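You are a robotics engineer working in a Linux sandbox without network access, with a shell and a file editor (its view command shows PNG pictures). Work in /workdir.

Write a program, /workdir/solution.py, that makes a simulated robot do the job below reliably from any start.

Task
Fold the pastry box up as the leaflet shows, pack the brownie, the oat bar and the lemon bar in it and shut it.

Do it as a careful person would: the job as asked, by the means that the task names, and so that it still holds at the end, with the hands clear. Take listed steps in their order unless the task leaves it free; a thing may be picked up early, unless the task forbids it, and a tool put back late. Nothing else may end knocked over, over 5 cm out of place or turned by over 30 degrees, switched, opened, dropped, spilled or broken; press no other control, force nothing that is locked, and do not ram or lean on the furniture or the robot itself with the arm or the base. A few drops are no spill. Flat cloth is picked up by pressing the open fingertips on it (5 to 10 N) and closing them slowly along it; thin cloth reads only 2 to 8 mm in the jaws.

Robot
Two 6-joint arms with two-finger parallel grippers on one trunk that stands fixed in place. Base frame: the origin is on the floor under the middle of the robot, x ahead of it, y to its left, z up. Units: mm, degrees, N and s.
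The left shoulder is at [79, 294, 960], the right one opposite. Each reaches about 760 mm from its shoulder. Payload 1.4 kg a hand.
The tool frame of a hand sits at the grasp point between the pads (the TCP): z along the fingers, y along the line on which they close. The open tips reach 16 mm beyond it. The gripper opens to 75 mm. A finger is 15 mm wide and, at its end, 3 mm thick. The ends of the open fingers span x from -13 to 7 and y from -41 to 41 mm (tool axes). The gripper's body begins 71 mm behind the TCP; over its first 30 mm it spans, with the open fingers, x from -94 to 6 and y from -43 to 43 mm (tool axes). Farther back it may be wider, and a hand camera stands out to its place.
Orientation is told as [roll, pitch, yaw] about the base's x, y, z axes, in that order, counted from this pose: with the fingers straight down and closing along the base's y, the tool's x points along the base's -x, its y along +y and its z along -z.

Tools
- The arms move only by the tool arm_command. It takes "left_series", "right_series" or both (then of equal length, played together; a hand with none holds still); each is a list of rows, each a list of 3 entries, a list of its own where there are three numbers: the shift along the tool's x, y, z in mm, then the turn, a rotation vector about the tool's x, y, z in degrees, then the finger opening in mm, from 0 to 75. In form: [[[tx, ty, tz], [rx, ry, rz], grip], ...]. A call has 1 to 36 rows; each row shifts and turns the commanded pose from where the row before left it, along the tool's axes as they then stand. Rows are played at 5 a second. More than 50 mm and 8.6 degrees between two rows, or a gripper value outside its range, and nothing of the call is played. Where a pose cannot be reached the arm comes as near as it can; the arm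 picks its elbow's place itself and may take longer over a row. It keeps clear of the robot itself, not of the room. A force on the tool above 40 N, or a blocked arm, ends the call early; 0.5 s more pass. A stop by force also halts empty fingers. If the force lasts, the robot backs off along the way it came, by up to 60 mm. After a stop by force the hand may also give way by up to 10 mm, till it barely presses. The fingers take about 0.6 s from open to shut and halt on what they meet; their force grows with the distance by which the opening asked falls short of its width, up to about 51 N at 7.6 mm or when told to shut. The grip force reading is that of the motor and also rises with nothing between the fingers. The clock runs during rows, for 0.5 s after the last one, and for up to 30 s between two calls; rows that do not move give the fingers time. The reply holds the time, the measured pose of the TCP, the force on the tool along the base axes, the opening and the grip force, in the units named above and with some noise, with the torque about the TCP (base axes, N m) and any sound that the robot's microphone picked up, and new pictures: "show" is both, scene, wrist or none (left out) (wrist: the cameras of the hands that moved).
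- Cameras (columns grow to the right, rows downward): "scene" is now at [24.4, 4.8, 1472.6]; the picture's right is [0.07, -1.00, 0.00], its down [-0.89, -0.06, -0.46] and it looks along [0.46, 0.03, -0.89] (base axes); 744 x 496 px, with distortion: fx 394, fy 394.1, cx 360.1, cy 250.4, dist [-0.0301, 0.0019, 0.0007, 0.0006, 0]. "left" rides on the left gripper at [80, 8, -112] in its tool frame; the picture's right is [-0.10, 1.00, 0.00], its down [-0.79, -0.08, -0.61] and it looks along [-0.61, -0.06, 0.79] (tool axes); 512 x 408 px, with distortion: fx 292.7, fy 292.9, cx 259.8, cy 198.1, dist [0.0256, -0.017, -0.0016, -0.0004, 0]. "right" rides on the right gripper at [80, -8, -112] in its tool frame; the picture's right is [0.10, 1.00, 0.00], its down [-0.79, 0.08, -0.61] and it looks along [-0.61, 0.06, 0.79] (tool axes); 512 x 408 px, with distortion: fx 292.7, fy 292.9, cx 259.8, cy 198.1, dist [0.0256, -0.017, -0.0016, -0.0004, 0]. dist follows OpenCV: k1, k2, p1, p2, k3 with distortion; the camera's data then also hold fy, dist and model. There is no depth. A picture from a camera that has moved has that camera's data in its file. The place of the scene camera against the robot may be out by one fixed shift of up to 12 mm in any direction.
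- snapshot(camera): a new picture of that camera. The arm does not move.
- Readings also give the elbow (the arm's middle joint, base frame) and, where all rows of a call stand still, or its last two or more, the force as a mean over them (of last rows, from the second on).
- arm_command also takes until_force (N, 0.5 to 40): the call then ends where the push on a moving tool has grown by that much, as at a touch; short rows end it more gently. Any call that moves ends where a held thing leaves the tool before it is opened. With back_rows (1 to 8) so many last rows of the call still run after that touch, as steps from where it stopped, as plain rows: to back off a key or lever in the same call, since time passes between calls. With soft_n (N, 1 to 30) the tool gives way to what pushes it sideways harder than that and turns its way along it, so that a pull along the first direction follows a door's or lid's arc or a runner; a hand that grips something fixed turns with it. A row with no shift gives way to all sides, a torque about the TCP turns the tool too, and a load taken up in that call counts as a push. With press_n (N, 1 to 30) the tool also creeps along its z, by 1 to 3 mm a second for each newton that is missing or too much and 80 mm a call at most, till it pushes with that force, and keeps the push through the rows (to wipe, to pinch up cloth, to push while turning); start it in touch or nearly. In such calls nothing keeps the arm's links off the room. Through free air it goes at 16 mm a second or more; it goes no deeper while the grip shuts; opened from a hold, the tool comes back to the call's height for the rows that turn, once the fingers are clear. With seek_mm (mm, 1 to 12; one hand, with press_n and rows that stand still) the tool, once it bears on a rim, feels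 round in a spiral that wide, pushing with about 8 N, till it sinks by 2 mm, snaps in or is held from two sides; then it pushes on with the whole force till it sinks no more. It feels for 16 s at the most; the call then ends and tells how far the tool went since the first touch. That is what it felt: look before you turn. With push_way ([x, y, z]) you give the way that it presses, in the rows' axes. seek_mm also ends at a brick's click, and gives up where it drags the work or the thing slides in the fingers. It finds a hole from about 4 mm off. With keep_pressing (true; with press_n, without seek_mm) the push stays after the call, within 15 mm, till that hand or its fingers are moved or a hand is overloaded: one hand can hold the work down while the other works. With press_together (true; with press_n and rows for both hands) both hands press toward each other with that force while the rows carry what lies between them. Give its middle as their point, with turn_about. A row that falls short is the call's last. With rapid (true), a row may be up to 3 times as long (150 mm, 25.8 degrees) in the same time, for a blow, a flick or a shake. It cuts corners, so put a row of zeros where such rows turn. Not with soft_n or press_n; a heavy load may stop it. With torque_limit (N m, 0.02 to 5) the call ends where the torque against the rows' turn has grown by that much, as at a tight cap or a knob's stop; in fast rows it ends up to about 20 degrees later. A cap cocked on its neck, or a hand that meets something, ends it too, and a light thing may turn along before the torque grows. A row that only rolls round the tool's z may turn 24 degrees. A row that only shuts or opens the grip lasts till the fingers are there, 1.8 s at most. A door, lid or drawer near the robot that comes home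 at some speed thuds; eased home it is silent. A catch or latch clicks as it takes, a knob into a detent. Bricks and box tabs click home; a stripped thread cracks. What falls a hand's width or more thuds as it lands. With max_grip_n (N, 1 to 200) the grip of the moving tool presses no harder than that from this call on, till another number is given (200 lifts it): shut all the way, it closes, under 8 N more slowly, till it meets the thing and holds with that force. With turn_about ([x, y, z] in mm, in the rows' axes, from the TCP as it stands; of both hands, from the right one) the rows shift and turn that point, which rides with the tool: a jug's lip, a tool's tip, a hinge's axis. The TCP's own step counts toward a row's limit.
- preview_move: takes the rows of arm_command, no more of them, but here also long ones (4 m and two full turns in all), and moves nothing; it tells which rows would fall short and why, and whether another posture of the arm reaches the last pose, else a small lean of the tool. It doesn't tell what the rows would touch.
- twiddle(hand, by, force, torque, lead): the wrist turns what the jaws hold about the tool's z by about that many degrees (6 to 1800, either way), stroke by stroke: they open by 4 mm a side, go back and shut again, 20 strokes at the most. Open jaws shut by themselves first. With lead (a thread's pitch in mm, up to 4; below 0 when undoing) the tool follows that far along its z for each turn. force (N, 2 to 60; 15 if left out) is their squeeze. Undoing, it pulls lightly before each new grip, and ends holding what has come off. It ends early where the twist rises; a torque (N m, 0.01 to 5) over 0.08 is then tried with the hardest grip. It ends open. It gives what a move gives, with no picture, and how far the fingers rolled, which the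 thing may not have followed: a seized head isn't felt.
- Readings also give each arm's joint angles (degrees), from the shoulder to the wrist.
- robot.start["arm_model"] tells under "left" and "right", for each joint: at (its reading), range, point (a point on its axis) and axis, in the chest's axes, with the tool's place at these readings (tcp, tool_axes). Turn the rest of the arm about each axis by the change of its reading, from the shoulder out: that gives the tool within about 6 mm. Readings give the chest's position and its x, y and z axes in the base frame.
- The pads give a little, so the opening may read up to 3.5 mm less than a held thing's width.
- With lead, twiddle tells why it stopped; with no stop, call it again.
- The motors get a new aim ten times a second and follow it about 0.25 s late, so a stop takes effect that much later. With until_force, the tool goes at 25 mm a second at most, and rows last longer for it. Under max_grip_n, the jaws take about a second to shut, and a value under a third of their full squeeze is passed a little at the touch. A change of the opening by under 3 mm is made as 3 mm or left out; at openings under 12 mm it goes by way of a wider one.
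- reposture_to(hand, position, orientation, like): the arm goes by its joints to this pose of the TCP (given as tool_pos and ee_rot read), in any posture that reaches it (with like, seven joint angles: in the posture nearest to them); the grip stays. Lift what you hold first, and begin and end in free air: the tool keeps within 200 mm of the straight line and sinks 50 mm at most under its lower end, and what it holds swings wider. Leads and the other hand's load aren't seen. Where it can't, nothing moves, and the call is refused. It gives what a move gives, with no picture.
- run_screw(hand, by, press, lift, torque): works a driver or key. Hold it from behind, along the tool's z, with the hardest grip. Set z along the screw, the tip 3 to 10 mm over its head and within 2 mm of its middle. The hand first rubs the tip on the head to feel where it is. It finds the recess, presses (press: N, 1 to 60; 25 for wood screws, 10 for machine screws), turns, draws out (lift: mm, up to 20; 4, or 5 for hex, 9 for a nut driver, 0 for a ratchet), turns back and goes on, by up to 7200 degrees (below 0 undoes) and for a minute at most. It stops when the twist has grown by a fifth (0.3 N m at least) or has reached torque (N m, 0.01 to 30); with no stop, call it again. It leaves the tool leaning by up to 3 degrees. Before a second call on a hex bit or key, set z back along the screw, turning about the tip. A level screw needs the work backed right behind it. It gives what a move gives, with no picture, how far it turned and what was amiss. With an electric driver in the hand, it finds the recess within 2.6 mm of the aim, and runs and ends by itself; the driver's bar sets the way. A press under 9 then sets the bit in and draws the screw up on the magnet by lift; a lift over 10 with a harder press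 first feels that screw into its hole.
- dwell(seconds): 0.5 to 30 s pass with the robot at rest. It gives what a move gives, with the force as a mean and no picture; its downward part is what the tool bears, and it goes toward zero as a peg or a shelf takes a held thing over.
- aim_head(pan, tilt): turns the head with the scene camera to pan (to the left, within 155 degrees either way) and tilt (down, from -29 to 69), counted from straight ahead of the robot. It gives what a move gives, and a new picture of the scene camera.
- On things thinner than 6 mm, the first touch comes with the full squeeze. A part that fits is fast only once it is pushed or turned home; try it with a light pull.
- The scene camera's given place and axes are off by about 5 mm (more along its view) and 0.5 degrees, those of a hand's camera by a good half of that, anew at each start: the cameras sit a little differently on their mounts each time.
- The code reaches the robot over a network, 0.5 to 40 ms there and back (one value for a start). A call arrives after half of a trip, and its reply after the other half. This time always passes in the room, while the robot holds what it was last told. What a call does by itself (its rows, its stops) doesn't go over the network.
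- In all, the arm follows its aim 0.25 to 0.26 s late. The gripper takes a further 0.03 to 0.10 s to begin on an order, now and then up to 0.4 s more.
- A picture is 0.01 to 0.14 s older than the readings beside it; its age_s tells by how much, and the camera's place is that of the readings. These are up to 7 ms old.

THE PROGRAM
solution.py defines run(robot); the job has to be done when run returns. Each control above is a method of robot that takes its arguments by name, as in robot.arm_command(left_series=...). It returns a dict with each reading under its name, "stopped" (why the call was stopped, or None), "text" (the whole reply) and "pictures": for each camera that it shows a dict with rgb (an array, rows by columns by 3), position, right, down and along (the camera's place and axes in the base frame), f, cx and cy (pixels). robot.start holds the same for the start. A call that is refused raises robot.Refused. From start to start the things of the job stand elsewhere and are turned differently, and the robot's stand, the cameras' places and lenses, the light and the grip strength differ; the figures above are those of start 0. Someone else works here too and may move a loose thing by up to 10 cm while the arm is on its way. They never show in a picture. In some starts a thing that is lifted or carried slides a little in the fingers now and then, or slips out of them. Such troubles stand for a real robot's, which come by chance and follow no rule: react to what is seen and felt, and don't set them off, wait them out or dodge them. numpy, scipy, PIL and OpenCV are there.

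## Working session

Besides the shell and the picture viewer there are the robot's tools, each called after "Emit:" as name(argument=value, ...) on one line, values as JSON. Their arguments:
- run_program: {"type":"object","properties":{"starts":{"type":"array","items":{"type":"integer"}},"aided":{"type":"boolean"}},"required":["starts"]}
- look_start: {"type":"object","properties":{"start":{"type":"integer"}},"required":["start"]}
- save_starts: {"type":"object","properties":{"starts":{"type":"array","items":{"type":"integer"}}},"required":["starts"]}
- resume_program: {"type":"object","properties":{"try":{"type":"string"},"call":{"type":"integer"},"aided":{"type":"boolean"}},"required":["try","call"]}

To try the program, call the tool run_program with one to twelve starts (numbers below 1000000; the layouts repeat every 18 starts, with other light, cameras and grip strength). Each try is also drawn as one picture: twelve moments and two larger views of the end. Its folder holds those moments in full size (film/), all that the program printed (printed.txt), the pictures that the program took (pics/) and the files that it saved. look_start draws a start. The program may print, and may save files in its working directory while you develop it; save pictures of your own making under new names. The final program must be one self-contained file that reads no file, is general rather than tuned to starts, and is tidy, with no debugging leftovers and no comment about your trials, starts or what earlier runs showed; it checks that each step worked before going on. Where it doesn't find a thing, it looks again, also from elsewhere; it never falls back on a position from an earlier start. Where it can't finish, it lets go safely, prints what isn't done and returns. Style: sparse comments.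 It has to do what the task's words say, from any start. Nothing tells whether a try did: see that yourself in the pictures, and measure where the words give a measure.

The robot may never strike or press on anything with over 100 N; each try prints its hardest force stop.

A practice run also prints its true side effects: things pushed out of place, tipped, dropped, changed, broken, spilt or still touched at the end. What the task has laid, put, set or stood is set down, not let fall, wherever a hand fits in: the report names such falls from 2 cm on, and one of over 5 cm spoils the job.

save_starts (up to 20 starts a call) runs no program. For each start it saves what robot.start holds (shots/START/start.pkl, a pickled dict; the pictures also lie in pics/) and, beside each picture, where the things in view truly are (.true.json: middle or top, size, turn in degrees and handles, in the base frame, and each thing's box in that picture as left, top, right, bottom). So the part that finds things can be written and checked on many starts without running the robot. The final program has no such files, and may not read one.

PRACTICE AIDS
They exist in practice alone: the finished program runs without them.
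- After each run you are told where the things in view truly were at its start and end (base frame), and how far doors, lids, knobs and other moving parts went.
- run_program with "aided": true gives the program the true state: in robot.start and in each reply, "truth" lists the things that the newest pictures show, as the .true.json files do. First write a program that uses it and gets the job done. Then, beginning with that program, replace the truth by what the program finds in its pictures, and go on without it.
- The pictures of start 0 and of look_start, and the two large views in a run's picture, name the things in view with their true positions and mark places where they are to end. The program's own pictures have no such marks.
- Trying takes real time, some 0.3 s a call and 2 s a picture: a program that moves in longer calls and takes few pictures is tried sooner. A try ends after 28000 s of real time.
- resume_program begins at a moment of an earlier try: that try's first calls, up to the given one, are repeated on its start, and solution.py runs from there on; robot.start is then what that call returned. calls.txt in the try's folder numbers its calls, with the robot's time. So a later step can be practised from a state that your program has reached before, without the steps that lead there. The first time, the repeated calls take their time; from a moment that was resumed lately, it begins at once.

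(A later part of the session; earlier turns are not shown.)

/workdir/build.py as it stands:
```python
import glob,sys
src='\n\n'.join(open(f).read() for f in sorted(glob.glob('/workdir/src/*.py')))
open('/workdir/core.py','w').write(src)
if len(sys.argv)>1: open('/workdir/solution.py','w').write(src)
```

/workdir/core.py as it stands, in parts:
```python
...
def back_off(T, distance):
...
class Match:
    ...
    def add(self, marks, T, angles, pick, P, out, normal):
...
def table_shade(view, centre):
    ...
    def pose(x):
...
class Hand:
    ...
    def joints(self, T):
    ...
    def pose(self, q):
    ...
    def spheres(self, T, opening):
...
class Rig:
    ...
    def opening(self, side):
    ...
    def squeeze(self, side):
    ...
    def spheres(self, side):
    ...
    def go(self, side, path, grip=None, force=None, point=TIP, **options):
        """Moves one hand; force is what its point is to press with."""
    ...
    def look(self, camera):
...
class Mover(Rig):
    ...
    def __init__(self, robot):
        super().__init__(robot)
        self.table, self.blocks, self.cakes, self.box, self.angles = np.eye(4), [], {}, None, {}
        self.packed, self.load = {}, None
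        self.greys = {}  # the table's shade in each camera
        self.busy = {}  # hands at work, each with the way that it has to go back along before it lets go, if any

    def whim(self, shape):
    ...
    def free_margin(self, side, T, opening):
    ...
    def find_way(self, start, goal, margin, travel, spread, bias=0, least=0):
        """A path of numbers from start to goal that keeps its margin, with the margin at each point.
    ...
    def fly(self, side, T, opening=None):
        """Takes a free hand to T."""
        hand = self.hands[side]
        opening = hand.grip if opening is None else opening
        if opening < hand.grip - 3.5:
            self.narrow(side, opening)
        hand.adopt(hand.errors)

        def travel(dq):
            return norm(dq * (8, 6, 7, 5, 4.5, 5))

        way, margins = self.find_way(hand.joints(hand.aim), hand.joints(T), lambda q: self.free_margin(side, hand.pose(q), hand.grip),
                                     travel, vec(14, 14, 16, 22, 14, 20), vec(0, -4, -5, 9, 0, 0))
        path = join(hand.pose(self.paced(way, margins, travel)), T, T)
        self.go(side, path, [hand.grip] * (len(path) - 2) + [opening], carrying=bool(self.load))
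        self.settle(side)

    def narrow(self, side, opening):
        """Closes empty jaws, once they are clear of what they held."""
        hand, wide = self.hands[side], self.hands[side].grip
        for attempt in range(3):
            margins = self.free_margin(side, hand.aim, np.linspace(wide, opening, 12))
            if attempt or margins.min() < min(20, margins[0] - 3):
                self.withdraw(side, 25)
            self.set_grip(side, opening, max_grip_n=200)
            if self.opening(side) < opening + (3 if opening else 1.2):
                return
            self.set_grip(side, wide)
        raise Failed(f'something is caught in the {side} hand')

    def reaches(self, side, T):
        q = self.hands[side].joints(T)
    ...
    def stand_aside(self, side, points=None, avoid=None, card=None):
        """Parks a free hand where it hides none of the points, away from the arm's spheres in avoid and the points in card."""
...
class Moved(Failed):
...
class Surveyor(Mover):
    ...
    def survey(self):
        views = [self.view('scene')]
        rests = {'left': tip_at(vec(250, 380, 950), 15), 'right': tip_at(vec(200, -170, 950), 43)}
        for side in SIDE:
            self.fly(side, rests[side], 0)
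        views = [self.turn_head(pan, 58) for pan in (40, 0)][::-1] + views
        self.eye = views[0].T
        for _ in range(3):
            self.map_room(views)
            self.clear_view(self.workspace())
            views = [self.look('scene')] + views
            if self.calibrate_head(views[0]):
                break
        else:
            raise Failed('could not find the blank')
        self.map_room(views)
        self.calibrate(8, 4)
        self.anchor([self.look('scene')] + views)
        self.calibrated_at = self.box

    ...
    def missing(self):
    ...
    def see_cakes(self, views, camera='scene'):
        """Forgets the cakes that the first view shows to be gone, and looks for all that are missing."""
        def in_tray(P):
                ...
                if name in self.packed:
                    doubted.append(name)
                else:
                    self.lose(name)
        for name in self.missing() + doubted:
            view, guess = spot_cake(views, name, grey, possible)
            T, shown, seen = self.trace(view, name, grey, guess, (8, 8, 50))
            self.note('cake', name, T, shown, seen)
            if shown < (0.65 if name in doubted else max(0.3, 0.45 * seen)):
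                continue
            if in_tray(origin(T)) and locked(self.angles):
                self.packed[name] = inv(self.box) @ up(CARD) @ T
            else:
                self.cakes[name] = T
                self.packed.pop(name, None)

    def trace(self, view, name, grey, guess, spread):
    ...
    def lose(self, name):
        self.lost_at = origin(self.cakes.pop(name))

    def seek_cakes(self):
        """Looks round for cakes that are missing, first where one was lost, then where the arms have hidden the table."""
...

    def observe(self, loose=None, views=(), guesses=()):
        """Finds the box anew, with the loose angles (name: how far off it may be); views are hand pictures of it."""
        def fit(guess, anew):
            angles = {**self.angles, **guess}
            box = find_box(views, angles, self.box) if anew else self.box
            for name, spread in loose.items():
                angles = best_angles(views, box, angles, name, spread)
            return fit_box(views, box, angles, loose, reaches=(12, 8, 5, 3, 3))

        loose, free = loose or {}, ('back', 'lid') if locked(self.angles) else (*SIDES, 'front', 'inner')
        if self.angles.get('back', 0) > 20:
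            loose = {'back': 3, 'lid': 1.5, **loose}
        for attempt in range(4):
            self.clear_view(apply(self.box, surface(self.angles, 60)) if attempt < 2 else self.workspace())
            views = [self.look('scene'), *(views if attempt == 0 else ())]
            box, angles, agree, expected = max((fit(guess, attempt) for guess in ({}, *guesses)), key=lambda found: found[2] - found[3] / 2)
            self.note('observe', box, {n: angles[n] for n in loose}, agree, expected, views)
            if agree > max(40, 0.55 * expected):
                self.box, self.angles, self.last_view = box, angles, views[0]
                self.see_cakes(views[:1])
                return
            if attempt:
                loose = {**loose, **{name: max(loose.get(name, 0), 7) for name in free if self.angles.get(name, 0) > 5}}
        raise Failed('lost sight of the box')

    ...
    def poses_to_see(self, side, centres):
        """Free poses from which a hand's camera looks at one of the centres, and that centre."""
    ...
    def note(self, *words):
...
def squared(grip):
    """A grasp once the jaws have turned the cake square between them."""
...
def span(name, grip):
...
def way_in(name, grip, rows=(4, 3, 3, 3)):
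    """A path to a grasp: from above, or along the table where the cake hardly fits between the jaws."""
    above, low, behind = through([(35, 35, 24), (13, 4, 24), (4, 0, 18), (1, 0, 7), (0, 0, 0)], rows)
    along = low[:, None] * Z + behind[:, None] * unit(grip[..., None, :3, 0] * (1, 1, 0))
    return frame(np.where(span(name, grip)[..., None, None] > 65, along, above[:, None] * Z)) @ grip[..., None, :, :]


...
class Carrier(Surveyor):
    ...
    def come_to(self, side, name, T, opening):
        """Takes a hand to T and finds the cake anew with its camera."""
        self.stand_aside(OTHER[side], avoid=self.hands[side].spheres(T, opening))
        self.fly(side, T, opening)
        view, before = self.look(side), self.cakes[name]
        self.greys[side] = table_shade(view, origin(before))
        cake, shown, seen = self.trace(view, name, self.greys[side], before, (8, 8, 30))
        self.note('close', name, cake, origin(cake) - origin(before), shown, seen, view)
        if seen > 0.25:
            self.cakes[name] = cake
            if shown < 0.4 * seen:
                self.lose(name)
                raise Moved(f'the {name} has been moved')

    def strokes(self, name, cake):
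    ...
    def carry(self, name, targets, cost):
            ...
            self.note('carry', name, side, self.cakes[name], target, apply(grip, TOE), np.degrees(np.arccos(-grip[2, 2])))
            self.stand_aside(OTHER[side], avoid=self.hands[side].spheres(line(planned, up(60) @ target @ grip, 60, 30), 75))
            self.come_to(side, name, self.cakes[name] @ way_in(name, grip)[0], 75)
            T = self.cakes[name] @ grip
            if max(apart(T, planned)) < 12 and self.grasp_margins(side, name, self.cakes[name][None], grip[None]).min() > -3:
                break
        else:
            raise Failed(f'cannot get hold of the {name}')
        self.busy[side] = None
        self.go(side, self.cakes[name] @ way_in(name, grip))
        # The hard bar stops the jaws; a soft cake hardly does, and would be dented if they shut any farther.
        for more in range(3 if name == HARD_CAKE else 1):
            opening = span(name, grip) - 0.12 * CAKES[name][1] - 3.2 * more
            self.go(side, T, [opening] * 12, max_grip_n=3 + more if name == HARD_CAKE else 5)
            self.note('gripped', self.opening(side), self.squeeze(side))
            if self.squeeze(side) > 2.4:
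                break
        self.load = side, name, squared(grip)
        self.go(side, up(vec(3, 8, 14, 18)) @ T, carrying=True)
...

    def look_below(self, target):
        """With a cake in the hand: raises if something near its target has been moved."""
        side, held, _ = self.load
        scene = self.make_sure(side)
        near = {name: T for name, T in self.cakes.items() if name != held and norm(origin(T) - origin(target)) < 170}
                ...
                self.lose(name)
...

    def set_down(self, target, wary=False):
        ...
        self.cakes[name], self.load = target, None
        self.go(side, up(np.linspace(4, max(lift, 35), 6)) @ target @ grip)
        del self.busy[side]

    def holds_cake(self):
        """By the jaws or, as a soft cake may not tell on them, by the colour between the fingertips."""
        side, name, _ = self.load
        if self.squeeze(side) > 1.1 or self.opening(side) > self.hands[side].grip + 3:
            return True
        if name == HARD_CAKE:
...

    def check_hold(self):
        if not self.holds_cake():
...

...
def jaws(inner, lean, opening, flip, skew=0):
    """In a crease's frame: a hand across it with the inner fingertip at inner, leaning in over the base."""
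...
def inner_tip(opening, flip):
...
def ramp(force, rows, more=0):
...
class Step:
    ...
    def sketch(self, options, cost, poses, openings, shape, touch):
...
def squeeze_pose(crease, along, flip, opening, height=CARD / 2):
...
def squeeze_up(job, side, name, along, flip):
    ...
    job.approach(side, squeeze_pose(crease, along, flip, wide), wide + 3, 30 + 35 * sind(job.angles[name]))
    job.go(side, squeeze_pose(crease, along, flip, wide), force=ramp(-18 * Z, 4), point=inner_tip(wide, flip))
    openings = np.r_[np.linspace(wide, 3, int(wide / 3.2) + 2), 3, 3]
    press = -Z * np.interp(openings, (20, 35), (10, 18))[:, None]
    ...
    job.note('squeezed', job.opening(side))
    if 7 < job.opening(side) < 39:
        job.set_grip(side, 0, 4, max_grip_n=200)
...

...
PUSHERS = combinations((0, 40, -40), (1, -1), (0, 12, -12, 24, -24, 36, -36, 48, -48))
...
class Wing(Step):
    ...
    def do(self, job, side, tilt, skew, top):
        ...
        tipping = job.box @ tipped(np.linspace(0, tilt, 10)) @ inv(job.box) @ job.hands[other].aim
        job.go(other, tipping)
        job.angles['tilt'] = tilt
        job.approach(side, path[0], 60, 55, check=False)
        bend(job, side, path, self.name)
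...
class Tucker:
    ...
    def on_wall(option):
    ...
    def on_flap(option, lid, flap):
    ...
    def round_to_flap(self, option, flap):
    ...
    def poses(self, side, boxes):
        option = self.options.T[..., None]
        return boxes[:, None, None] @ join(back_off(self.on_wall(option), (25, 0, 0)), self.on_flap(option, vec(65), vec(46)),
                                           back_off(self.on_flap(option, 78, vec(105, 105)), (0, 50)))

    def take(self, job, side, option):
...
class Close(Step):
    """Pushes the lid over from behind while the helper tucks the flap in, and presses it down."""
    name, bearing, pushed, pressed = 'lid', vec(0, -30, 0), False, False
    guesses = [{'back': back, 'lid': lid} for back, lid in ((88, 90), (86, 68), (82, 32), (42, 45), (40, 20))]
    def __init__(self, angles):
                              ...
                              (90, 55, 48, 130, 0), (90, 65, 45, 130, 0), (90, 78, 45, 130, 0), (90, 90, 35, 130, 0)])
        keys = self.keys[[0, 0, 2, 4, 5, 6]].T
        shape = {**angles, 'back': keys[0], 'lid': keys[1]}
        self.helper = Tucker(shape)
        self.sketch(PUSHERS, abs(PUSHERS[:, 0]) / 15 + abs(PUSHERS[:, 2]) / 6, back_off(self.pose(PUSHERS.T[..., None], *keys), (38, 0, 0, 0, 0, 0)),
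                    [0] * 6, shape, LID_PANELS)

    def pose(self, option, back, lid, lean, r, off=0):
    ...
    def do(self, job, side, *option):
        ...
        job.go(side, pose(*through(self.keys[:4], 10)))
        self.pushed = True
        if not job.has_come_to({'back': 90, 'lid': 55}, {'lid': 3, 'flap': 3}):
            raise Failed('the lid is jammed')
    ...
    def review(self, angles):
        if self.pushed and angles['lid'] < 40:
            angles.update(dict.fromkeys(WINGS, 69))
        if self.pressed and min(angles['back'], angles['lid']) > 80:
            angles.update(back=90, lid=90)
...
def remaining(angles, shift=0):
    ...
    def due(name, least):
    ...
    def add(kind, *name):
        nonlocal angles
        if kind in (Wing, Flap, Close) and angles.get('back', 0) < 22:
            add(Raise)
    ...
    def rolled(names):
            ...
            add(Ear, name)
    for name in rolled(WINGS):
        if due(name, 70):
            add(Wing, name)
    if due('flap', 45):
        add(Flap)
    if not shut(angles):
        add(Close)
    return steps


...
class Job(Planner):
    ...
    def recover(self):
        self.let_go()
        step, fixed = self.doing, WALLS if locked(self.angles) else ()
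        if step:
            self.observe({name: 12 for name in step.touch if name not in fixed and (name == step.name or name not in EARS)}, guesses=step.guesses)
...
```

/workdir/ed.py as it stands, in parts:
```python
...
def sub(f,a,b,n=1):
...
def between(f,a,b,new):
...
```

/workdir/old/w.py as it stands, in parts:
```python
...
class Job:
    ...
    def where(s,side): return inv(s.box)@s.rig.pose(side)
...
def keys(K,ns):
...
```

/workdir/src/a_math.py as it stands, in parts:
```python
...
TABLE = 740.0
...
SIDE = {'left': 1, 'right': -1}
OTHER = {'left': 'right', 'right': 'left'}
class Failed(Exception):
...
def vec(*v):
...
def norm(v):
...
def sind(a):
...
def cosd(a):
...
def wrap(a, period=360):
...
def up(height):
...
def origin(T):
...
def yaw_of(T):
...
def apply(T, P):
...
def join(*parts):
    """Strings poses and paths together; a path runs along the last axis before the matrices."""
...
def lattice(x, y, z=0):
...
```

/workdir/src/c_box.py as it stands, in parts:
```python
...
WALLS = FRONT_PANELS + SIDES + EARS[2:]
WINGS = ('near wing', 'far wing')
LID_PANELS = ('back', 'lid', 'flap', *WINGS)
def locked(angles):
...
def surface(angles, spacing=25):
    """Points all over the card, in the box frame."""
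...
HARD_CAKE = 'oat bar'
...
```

```bash
cd /workdir; cat ed.py; cat > e1.py <<'E'
from ed import *
# cakes
sub('h','''    """A path to a grasp: from above, or along the table where the cake hardly fits between the jaws."""
''','''    """A path to a grasp: from above, or along the table where the cake hardly fits between the jaws."""
    tight = (span(name, grip) > 65) | (abs(wrap(yaw_of(grip), 90)) > 5)
''')
sub('h','''np.where(span(name, grip)[..., None, None] > 65, along''','''np.where(tight[..., None, None], along''')
sub('h','''        if seen > 0.25:
            self.cakes[name] = cake
            if shown < 0.4 * seen:
                self.lose(name)
                raise Moved(f'the {name} has been moved')
''','''        if seen > 0.25:
            if shown < 0.4 * seen:
                self.lose(name)
                raise Moved(f'the {name} has been moved')
            self.cakes[name] = cake
''')
between('h','''        self.busy[side] = None
        self.go(side, self.cakes[name] @ way_in(name, grip))
''','''    def look_below(''','''        self.take_up(side, name, grip)
        self.set_down(target, wary=True)
        return True

    def take_up(self, side, name, grip):
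        T, self.busy[side] = self.cakes[name] @ grip, None
        self.go(side, self.cakes[name] @ way_in(name, grip))
        if (origin(self.pose(side)) - origin(T))[2] > 6:
            raise Failed(f'a finger has come down on the {name}')
        # The jaws overshoot their limit by a few newtons, and a soft cake keeps a dent from 7 N on.
        for attempt, limit in enumerate((4, 6) if name == HARD_CAKE else (2, 2, 2.5)):
            if attempt:
                self.go(side, T, [self.opening(side) + 10] * 2)
            self.go(side, T, [0] * 8, max_grip_n=limit)
            self.note('gripped', self.opening(side), self.squeeze(side))
            if self.squeeze(side) > 1.8 or self.opening(side) < 0.7 * span(name, grip):
                break
        self.load = side, name, squared(grip)
        self.check_hold()
        self.go(side, up(vec(3, 8, 14, 18)) @ T, carrying=True)
        self.check_hold()

''')
sub('h','''        self.go(side, up(np.linspace(4, max(lift, 35), 6)) @ target @ grip)
''','''        self.go(side, up(np.linspace(4, max(lift, 35), 6)) @ target @ grip, max_grip_n=200)
''')
between('h','''    def holds_cake(self):''','''    def check_hold(''','''    def holds_cake(self):
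        side, name, grip = self.load
        return self.opening(side) > 0.7 * span(name, grip) and self.squeeze(side) > 0.5

''')
sub('f','''        way, margins = self.find_way(hand.joints(hand.aim), hand.joints(T), lambda q: self.free_margin(side, hand.pose(q), hand.grip),
''','''        wide = self.opening(side) if self.load else hand.grip
        way, margins = self.find_way(hand.joints(hand.aim), hand.joints(T), lambda q: self.free_margin(side, hand.pose(q), wide),
''')
# search
sub('f','''        self.greys = {}  # the table's shade in each camera
''','''        self.greys = {}  # the table's shade in each camera
        self.glimpses = {}  # where a missing cake may have peeped out
''')
sub('g','''            if shown < (0.65 if name in doubted else max(0.3, 0.45 * seen)):
                continue
            if in_tray(origin(T)) and locked(self.angles):
''','''            if shown < (0.65 if name in doubted else max(0.3, 0.45 * seen)):
                if shown > max(0.1, 0.6 * self.trace(view, name, grey, T, (3, 3, 10))[2]):
                    self.glimpses[name] = origin(T)
            elif in_tray(origin(T)) and locked(self.angles):
''')
sub('g','''        self.lost_at = origin(self.cakes.pop(name))
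''','''        self.lost_at = origin(self.cakes.pop(name))
        self.glimpses.pop(name, None)
''')
between('g','''        for side in SIDE:
            if self.missing():
                self.peer(side, self.lost_at)
''','''    def observe(''','''        for attempt in range(5):
            if self.missing():
                around = self.lost_at + 80 * (attempt > 1) * vec(cosd(120 * attempt), sind(120 * attempt), 0)
                self.peer(self.glimpses.pop(self.missing()[0], around), attempt)
        if self.missing():
            raise Failed(f'cannot find the {self.missing()[0]}')

    def peer(self, point, attempt):
        """Looks for cakes round a point with a hand's camera, if one gets near enough."""
        rng, choices = np.random.default_rng(attempt + 9 * self.setbacks), []
        for side in SIDE:
            T, centres = self.poses_to_see(side, point + lattice(range(-120, 121, 40), range(-120, 121, 40)))
            cost = norm(centres - point) - (T[:, 2, 3] - TABLE) / 2 + rng.uniform(0, 10 * (attempt + self.setbacks), len(T))
            choices += zip(cost, [side] * len(T), T, centres)
        if choices:
            _, side, T, centre = min(choices, key=lambda choice: choice[0])
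            self.stand_aside(OTHER[side], avoid=self.hands[side].spheres(T, 75))
            self.fly(side, T, 75)
            view = self.look(side)
            self.greys[side] = table_shade(view, centre)
            self.see_cakes([view], side)

''')
# squeeze
between('j','''    job.go(side, squeeze_pose(crease, along, flip, wide), force=ramp(-18 * Z, 4), point=inner_tip(wide, flip))
''','''    if 7 < job.opening(side) < 39:''','''    for attempt in range(3):
        job.go(side, squeeze_pose(crease, along, flip, wide), wide if attempt else None, ramp(-18 * Z, 4, 2 * attempt), inner_tip(wide, flip))
        openings = np.r_[np.linspace(wide, 3, int(wide / 3.2) + 2), 3, 3]
        press = -Z * np.interp(openings, (20, 35), (10, 18))[:, None]
        with contextlib.suppress(Stopped):
            job.go(side, squeeze_pose(crease, along, flip, openings), openings, press, inner_tip(openings, flip), max_grip_n=30)
        job.note('squeezed', job.opening(side))
        if not 13 < job.opening(side) < 39:
            break
        wide = job.opening(side) + 8  # the panel's edge has stuck to the finger and lifted the hand, which sinks back as the jaws open
''')
# lid
sub('k','''        job.go(other, tipping)
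        job.angles['tilt'] = tilt
''','''        card = np.vstack([surface({**self.before, 'tilt': share * tilt}, 36) for share in (0, 0.33, 0.67, 1)])
        job.stand_aside(side, card=apply(job.box, card))
        job.go(other, tipping)
        job.angles['tilt'] = tilt
''')
sub('k','''        return boxes[:, None, None] @ join(back_off(self.on_wall(option), (25, 0, 0)), self.on_flap(option, vec(65), vec(46)),
                                           back_off(self.on_flap(option, 78, vec(105, 105)), (0, 50)))
''','''        return boxes[:, None, None] @ join(back_off(self.on_wall(option), (25, 0, 0)), self.round_to_flap(option, self.shape['flap'])[:, ::3],
                                           back_off(self.on_flap(option, vec(65, 78, 78), vec(self.shape['flap'], 105, 105)), (0, 0, 50)))
''')
sub('k','''        keys = self.keys[[0, 0, 2, 4, 5, 6]].T
''','''        keys = self.keys[[0, 0, 2, 3, 3, 4, 5, 6]].T
''')
sub('k','''        self.sketch(PUSHERS, abs(PUSHERS[:, 0]) / 15 + abs(PUSHERS[:, 2]) / 6, back_off(self.pose(PUSHERS.T[..., None], *keys), (38, 0, 0, 0, 0, 0)),
                    [0] * 6, shape, LID_PANELS)
''','''        poses = back_off(self.pose(PUSHERS.T[..., None], *keys), [38] + [0] * 7)
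        self.sketch(PUSHERS, abs(PUSHERS[:, 0]) / 15 + abs(PUSHERS[:, 2]) / 6, poses, [0] * 8, shape, LID_PANELS)
''')
sub('k','''    name, bearing, pushed, pressed = 'lid', vec(0, -30, 0), False, False''','''    name, bearing, pressed = 'lid', vec(0, -30, 0), False''')
sub('k','''        self.pushed = True
''','')
sub('k','''        if self.pushed and angles['lid'] < 40:
            angles.update(dict.fromkeys(WINGS, 69))
''','')
sub('k','''    for name in rolled(WINGS):
        if due(name, 70):
            add(Wing, name)
    if due('flap', 45):
        add(Flap)
''','''    if due('flap', 45):
        for name in rolled(WINGS):
            if due(name, 70):
                add(Wing, name)
        add(Flap)
''')
sub('k','''and angles.get('back', 0) < 22:''','''and angles.get('back', 0) + min(angles.get('lid', 0), 0) < 22:''')
sub('l','''        step, fixed = self.doing, WALLS if locked(self.angles) else ()
''','''        step, fixed = self.doing, WALLS if locked(self.angles) else ('top',)
''')
E
python3 e1.py && python3 build.py; sed -n 1,179p src/a_math.py | grep -n "def \|^[A-Z]" | tr '\n' ' '; grep -n "def through" -A8 src/a_math.py; grep -n "def join" -A8 src/a_math.py;  grep -n "def yaw_of" -A4 src/a_math.py; grep -n "def shut" -A4 src/c_box.py
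```

```text
import glob
def path(f): return glob.glob('/workdir/src/'+f+'_*.py')[0]
def sub(f,a,b,n=1):
    f=path(f); s=open(f).read(); assert a in s,(f,a[:70]); open(f,'w').write(s.replace(a,b,n))
def between(f,a,b,new):
    f=path(f); s=open(f).read(); i=s.index(a); j=s.index(b,i) if b else len(s); open(f,'w').write(s[:i]+new+s[j:])
14:X, Y, Z = np.eye(3) 15:TABLE = 740.0 16:CARD = 3.0 17:SIDE = {'left': 1, 'right': -1} 18:OTHER = {'left': 'right', 'right': 'left'} 28:def vec(*v): 32:def norm(v): 36:def unit(v): 40:def sind(a): 44:def cosd(a): 48:def atand(y, x): 52:def wrap(a, period=360): 56:def frame(p=(0, 0, 0), R=np.eye(3)): 62:def move(x, y, z): 66:def turn(axis, deg): 72:def up(height): 76:def on_table(x, y, yaw, height=0): 80:def origin(T): 84:def yaw_of(T): 88:def inv(T): 93:def apply(T, P): 99:def rotvec(T): 103:def nudge(x): 107:def twist(T): 111:def blend(A, B, t): 115:def apart(A, B): 121:def steps_between(A, B, step, angle): 126:def line(A, B, step=20, angle=6): 131:def join(*parts): 138:def through(keys, rows): 145:def combinations(*choices): 149:def lattice(x, y, z=0): 153:def search(score, centre, spread, count=200, rounds=8, enough=np.inf): 170:def solve(errors, spread, soft, start=None, rounds=4): 138:def through(keys, rows):
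139-    """Goes from each key (a row of numbers) to the next in so many rows; gives one array a column."""
140-    keys = np.array(keys, float)
141-    legs = zip(keys, keys[1:], np.broadcast_to(rows, len(keys) - 1))
142-    return np.vstack([keys[:1]] + [np.linspace(a, b, n + 1)[1:] for a, b, n in legs]).T
143-
144-
145-def combinations(*choices):
146-    return np.array(list(itertools.product(*choices)), float)
131:def join(*parts):
132-    """Strings poses and paths together; a path runs along the last axis before the matrices."""
133-    parts = [T[None] if T.ndim == 2 else T for T in parts]
134-    batch = np.broadcast_shapes(*(T.shape[:-3] for T in parts))
135-    return np.concatenate([np.broadcast_to(T, batch + T.shape[-3:]) for T in parts], -3)
136-
137-
138-def through(keys, rows):
139-    """Goes from each key (a row of numbers) to the next in so many rows; gives one array a column."""
84:def yaw_of(T):
85-    return atand(T[..., 1, 0], T[..., 0, 0])
86-
87-
88-def inv(T):
77:def shut(angles):
78-    return angles.get('back', 0) > 80 and angles.get('lid', 0) > 84
79-
80-
81-def hinge(angles, name):
```

```bash
cd /workdir && ls && ls runs | tail -20 && wc -l src/* && cat build.py devsol.py dev.py dry.sh
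```

```text
__pycache__
bak
build.py
ck
core.py
cs.py
cv.py
dev.py
devsol.py
dry
dry.sh
e1.py
e2.py
ed.py
fake.py
held.pkl
layouts.pkl
lg.py
log.pkl
mklay.py
mont.py
off.py
old
ov.py
pic.py
pics
pq.sh
pr.sh
probe_out.pkl
pz.sh
rakes.pkl
runs
sh.sh
shots
sl.py
solution.py
src
start0
t1.py
t2.py
t3.py
t4.py
t5.py
t6.py
t7.py
t8.py
t9.py
tabs
tips.py
tr.py
v
why.py
110_start209
110_start210
110_start212
110_start214
110_start215
111_start306
111_start307
111_start308
111_start310
111_start312
111_start313
111_start315
111_start316
111_start319
111_start321
111_start322
111_start330
112_start306
113_start306
114_start306
   179 src/a_math.py
   120 src/b_arm.py
   205 src/c_box.py
    86 src/d_view.py
   313 src/e_find.py
   398 src/f_rig.py
   353 src/g_survey.py
   313 src/h_cakes.py
   365 src/i_plan.py
   306 src/j_tray.py
   264 src/k_lid.py
    94 src/l_run.py
  2996 total
import glob,sys
src='\n\n'.join(open(f).read() for f in sorted(glob.glob('/workdir/src/*.py')))
open('/workdir/core.py','w').write(src)
if len(sys.argv)>1: open('/workdir/solution.py','w').write(src)
import sys; sys.path.insert(0,'/workdir')
from dev import *
def run(robot): go(robot,None,9)
# development wrapper: call counter, truth, checkpoints
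import sys,pickle,os,time
sys.path.insert(0,'/workdir')
import core
from core import *
np.set_printoptions(precision=1,suppress=True,linewidth=200)
class Counted:
    def __init__(s,robot,n=0): s.r=robot; s.n=n; s.start=robot.start; s.Refused=robot.Refused; s.truth={}; s.fresh=[]; s.job=None; s.log=open('log.pkl','wb'); s.take(robot.start)
    def take(s,r):
        for t in r.get('truth') or []:
            if t['name']!='lid': s.truth[t['name'].replace('pastry box ','')]=t
        if r.get('truth'): s.fresh=[t['name'].replace('pastry box ','') for t in r['truth'] if t['name']!='lid']
    def __getattr__(s,k):
        f=getattr(s.r,k)
        def g(**a):
            s.n+=1
            try: r=f(**a)
            except s.Refused as e: print('  [%d] REFUSED'%s.n,k,e); s.n-=1; raise
            s.take(r)
            J=s.job; pickle.dump((s.n,k,a,{x:v for x,v in r.items() if x not in ('pictures','text','truth')},J and {x:h.command for x,h in J.hands.items()}),s.log); s.log.flush()
            for k2 in r:
                if not k2.startswith(('left','right','chest','head pan','time','text','pictures','truth','stop','taken')) or (k2=='stopped' and r[k2]): print('  [%d]'%s.n,k2,str(r[k2]).replace('the commanded pose is now the measured one','').replace('stopped in ','')[:110])
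            for l in r['text'].split('\n'):
                if l.split(':')[0] not in r and 'joints allow' not in l and l.strip(): print('  [%d] TEXT'%s.n,l[:200])
            return r
        return g
def fmt(w):
    if isinstance(w,np.ndarray) and w.shape==(4,4): return '(%.1f %.1f %.0f y%.1f)'%(*origin(w)-(0,0,740),yaw_of(w))
    if isinstance(w,dict): return '{'+' '.join(f'{k}={fmt(v)}' for k,v in w.items())+'}'
    return '%.1f'%w if isinstance(w,(float,np.floating)) else str(w)
SHORT={'front':'front wall','top':'wall top','inner':'inner wall','back':'back wall','lid':'lid','flap':'lid flap'}
for a,b in (('near','left'),('far','right')): SHORT.update({a+' side':b+' side',a+' front ear':b+' front ear',a+' back ear':b+' back ear',a+' wing':b+' lid wing'})
def tangles(r,fresh=False): return {k:r.truth[v]['now'] for k,v in SHORT.items() if v in r.truth and 'now' in r.truth[v] and (not fresh or v in r.fresh)}
def tbox(r):
    t=r.truth.get('pastry box'); return None if t is None else on_table(*t['centre'][:2],t['yaw'])
def pack_view(v):
    d={k:x for k,x in v.__dict__.items() if k not in ('rgb','colour','red','warm','tint')}; d['png']=cv2.imencode('.png',v.rgb)[1]; return d
def unpack_view(d):
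    v=View(dict(rgb=cv2.imdecode(d['png'],1),right=X,down=Y,along=Z,position=(0,0,0),f=1,cx=0,cy=0)); v.__dict__.update(d); return v
def note(s,*w):
    r=s.robot
    if w[0]=='observe':
        _,box,ang,agree,expected,views=w; tb=tbox(r); ta=tangles(r)
        pickle.dump(dict(views=[pack_view(v) for v in views],before=s.box,angles=dict(s.angles),box=box,found=ang,tbox=tb,tangles=ta,fresh=tangles(r,True)),open('obs_%04d.pkl'%r.n,'wb'))
        w=('observe',box,'%d/%d'%(agree,expected),*['%s %.0f>%.0f (%.0f)'%(k,s.angles.get(k,0),v,ta.get(k,np.nan)) for k,v in ang.items()])
        if tb is not None: w+=('err',np.r_[origin(box)[:2]-origin(tb)[:2],wrap(yaw_of(box)-yaw_of(tb))])
    if w[0]=='close':
        pickle.dump(dict(view=pack_view(w[-1]),name=w[1],near=s.cakes[w[1]],found=w[2],truth=r.truth.get(w[1])),open('close_%04d.pkl'%r.n,'wb')); w=w[:-1]
    if w[0]=='aim':
        pickle.dump(dict(view=pack_view(w[-1]),box=s.box,angles=dict(s.angles)),open('aim_%04d.pkl'%r.n,'wb'))
        if norm(w[1])<2.5: return
        w=('aim',w[1][:2],w[2],w[3][0][:2],w[3][1])
    if w[0]=='still': pickle.dump(dict(view=pack_view(w[-1]),name=w[1],near=s.cakes[w[1]]),open('still_%04d.pkl'%r.n,'wb')); w=w[:-1]
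    if w[0] in ('close','cake') and w[1] in r.truth: t=r.truth[w[1]]; w+=('true',np.array(t['centre'][:2]),t['yaw'])
    if w[0]=='sure' and w[1]<1.5 and w[3]>0.8*w[4]: return
    if w[0]=='calibrated': w=w[:-1]
    print('[%d]'%r.n,*map(fmt,w),flush=True)
core.Surveyor.note=note
def save(name,J):
    r,rd=J.robot,J.reading; J.robot=None; J.reading={k:v for k,v in rd.items() if k!='pictures'}
    pickle.dump((r.n,J.__dict__,r.truth),open(name+'.pkl','wb')); J.robot,J.reading=r,rd; print('CHECKPOINT',name,'call',r.n)
def load(path,robot,cls=None):
    n,d,truth=pickle.load(open(f'/workdir/runs/{path}.pkl','rb')); cls=cls or getattr(core,'Job',Surveyor); J=cls.__new__(cls); J.__dict__.update(d); J.robot=Counted(robot,n); J.robot.truth={**truth,**J.robot.truth}; J.robot.job=J; return J
def quiet(J): J.robot.aim_head(pan=150,tilt=-25)
def begin(robot,cls=None):
    J=(cls or getattr(core,'Job',Planner))(Counted(robot)); J.robot.job=J; return J
def calls(path):
    f=open('/workdir/runs/'+path+'/log.pkl','rb'); out=[]
    while True:
        try: out.append(pickle.load(f))
        except EOFError: return out
_settle=Rig.settle
def settle(s,side):
    c=s.hands[side].command; d,a=apart(c,read_pose(s.reading,side))
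    if d>6 or a>2:
        q=joints_for(side,c); S=arm_spheres(side,q,s.opening(side)); g=CHEST.distance(S[:-3])-RADII[:-3]
        print('  [%d] HELD'%s.robot.n,side,'%.1f %.1f'%(d,a),'q',q,'dq',np.delete(s.reading[side+'_joint angles'],2)-q,'tip',apply(c,TIP),'chest',g.argmin(),g.min().round(),'F',s.reading[side+'_ft_force'])
    _settle(s,side)
Rig.settle=settle
_adv=core.Job.advance
def advance(s):
    if hasattr(s.robot,'truth'):
        r,rd=s.robot,s.reading; s.robot=None; s.reading={k:v for k,v in rd.items() if k!='pictures'}; d=dict(s.__dict__); d['last_view']=pack_view(s.last_view)
        d['hands']={k:copy.copy(h) for k,h in s.hands.items()}
        for h in d['hands'].values(): h.tips=[]
        pickle.dump((r.n,d,r.truth),open('ck%04d.pkl'%r.n,'wb')); s.robot,s.reading=r,rd
        ta=tangles(r); bad={k:'%.0f/%.0f'%(s.angles.get(k,0),v) for k,v in ta.items() if abs(s.angles.get(k,0)-v)>9}
        if bad: print('  off:',bad)
    return _adv(s)
core.Job.advance=advance
def resume(path,robot):
    J=load(path,robot)
    if isinstance(J.last_view,dict): J.last_view=unpack_view(J.last_view)
    return J
def go(robot,path=None,stop=4):
    J=resume(path,robot) if path else begin(robot)
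    if path: J.survey=lambda:None
    count=[0]
    def note2(*w):
        note(J,*w)
        if w[0]=='TROUBLE':
            count[0]+=1
            if count[0]>=stop: raise SystemError('enough')
    core.Surveyor.note=lambda s,*w:note2(*w)
    if path:
        del J.survey; core.Surveyor.survey=lambda s:None
    try: J.work(); print('ALL DONE')
    except (Failed,SystemError) as e: print('GAVE UP',e)
    except Exception:
        import traceback; print('CRASH',traceback.format_exc()[-900:])
    print('final',{k:round(v) for k,v in tangles(J.robot).items()}); quiet(J)

def spy(J,*names):
    J.robot.snapshot(camera='scene'); t=tangles(J.robot,True); return ' '.join('%s=%.1f'%(k,t.get(k,np.nan)) for k in names)
def trace(J,side,*names):
    """prints the truth after every move"""
    play=Rig.play
    def p(s,*a,**k):
        try: play(s,*a,**k)
        finally:
            T=inv(s.box)@s.pose(side); print('   [%d]'%s.robot.n,spy(s,*names),'tip',apply(T,TIP),'o %.1f g %.1f'%(s.opening(side),s.squeeze(side)),np.round(s.reading[side+'_ft_force']))
    Rig.play=p
def one(robot,path):
    J=resume(path,robot); return J
def to_file(): sys.stdout=open('full.txt','w',buffering=1)
_go=go
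def go(*a): to_file(); _go(*a)
def until(test):
    """makes the job end when test(job) holds at the start of an advance"""
    adv=core.Job.advance
    def a(s):
        if test(s): raise SystemError('stop here')
        return adv(s)
    core.Job.advance=a
#!/bin/bash
export OMP_NUM_THREADS=1 OPENBLAS_NUM_THREADS=1
printf "%s\n" ${@:-$(seq 0 17)} | xargs -P2 -I{} sh -c 'python3 t2.py {} > dry/{}.txt 2>&1'
for i in ${@:-$(seq 0 17)}; do echo $i $(grep -c slide dry/$i.txt)s $(grep -c drag dry/$i.txt)d $(grep -c carry dry/$i.txt)c $(grep -c 'rake ' dry/$i.txt)t $(grep -c limit dry/$i.txt)L $(grep -c FAILED dry/$i.txt)F $(tail -2 dry/$i.txt | cut -c1-70); done
```

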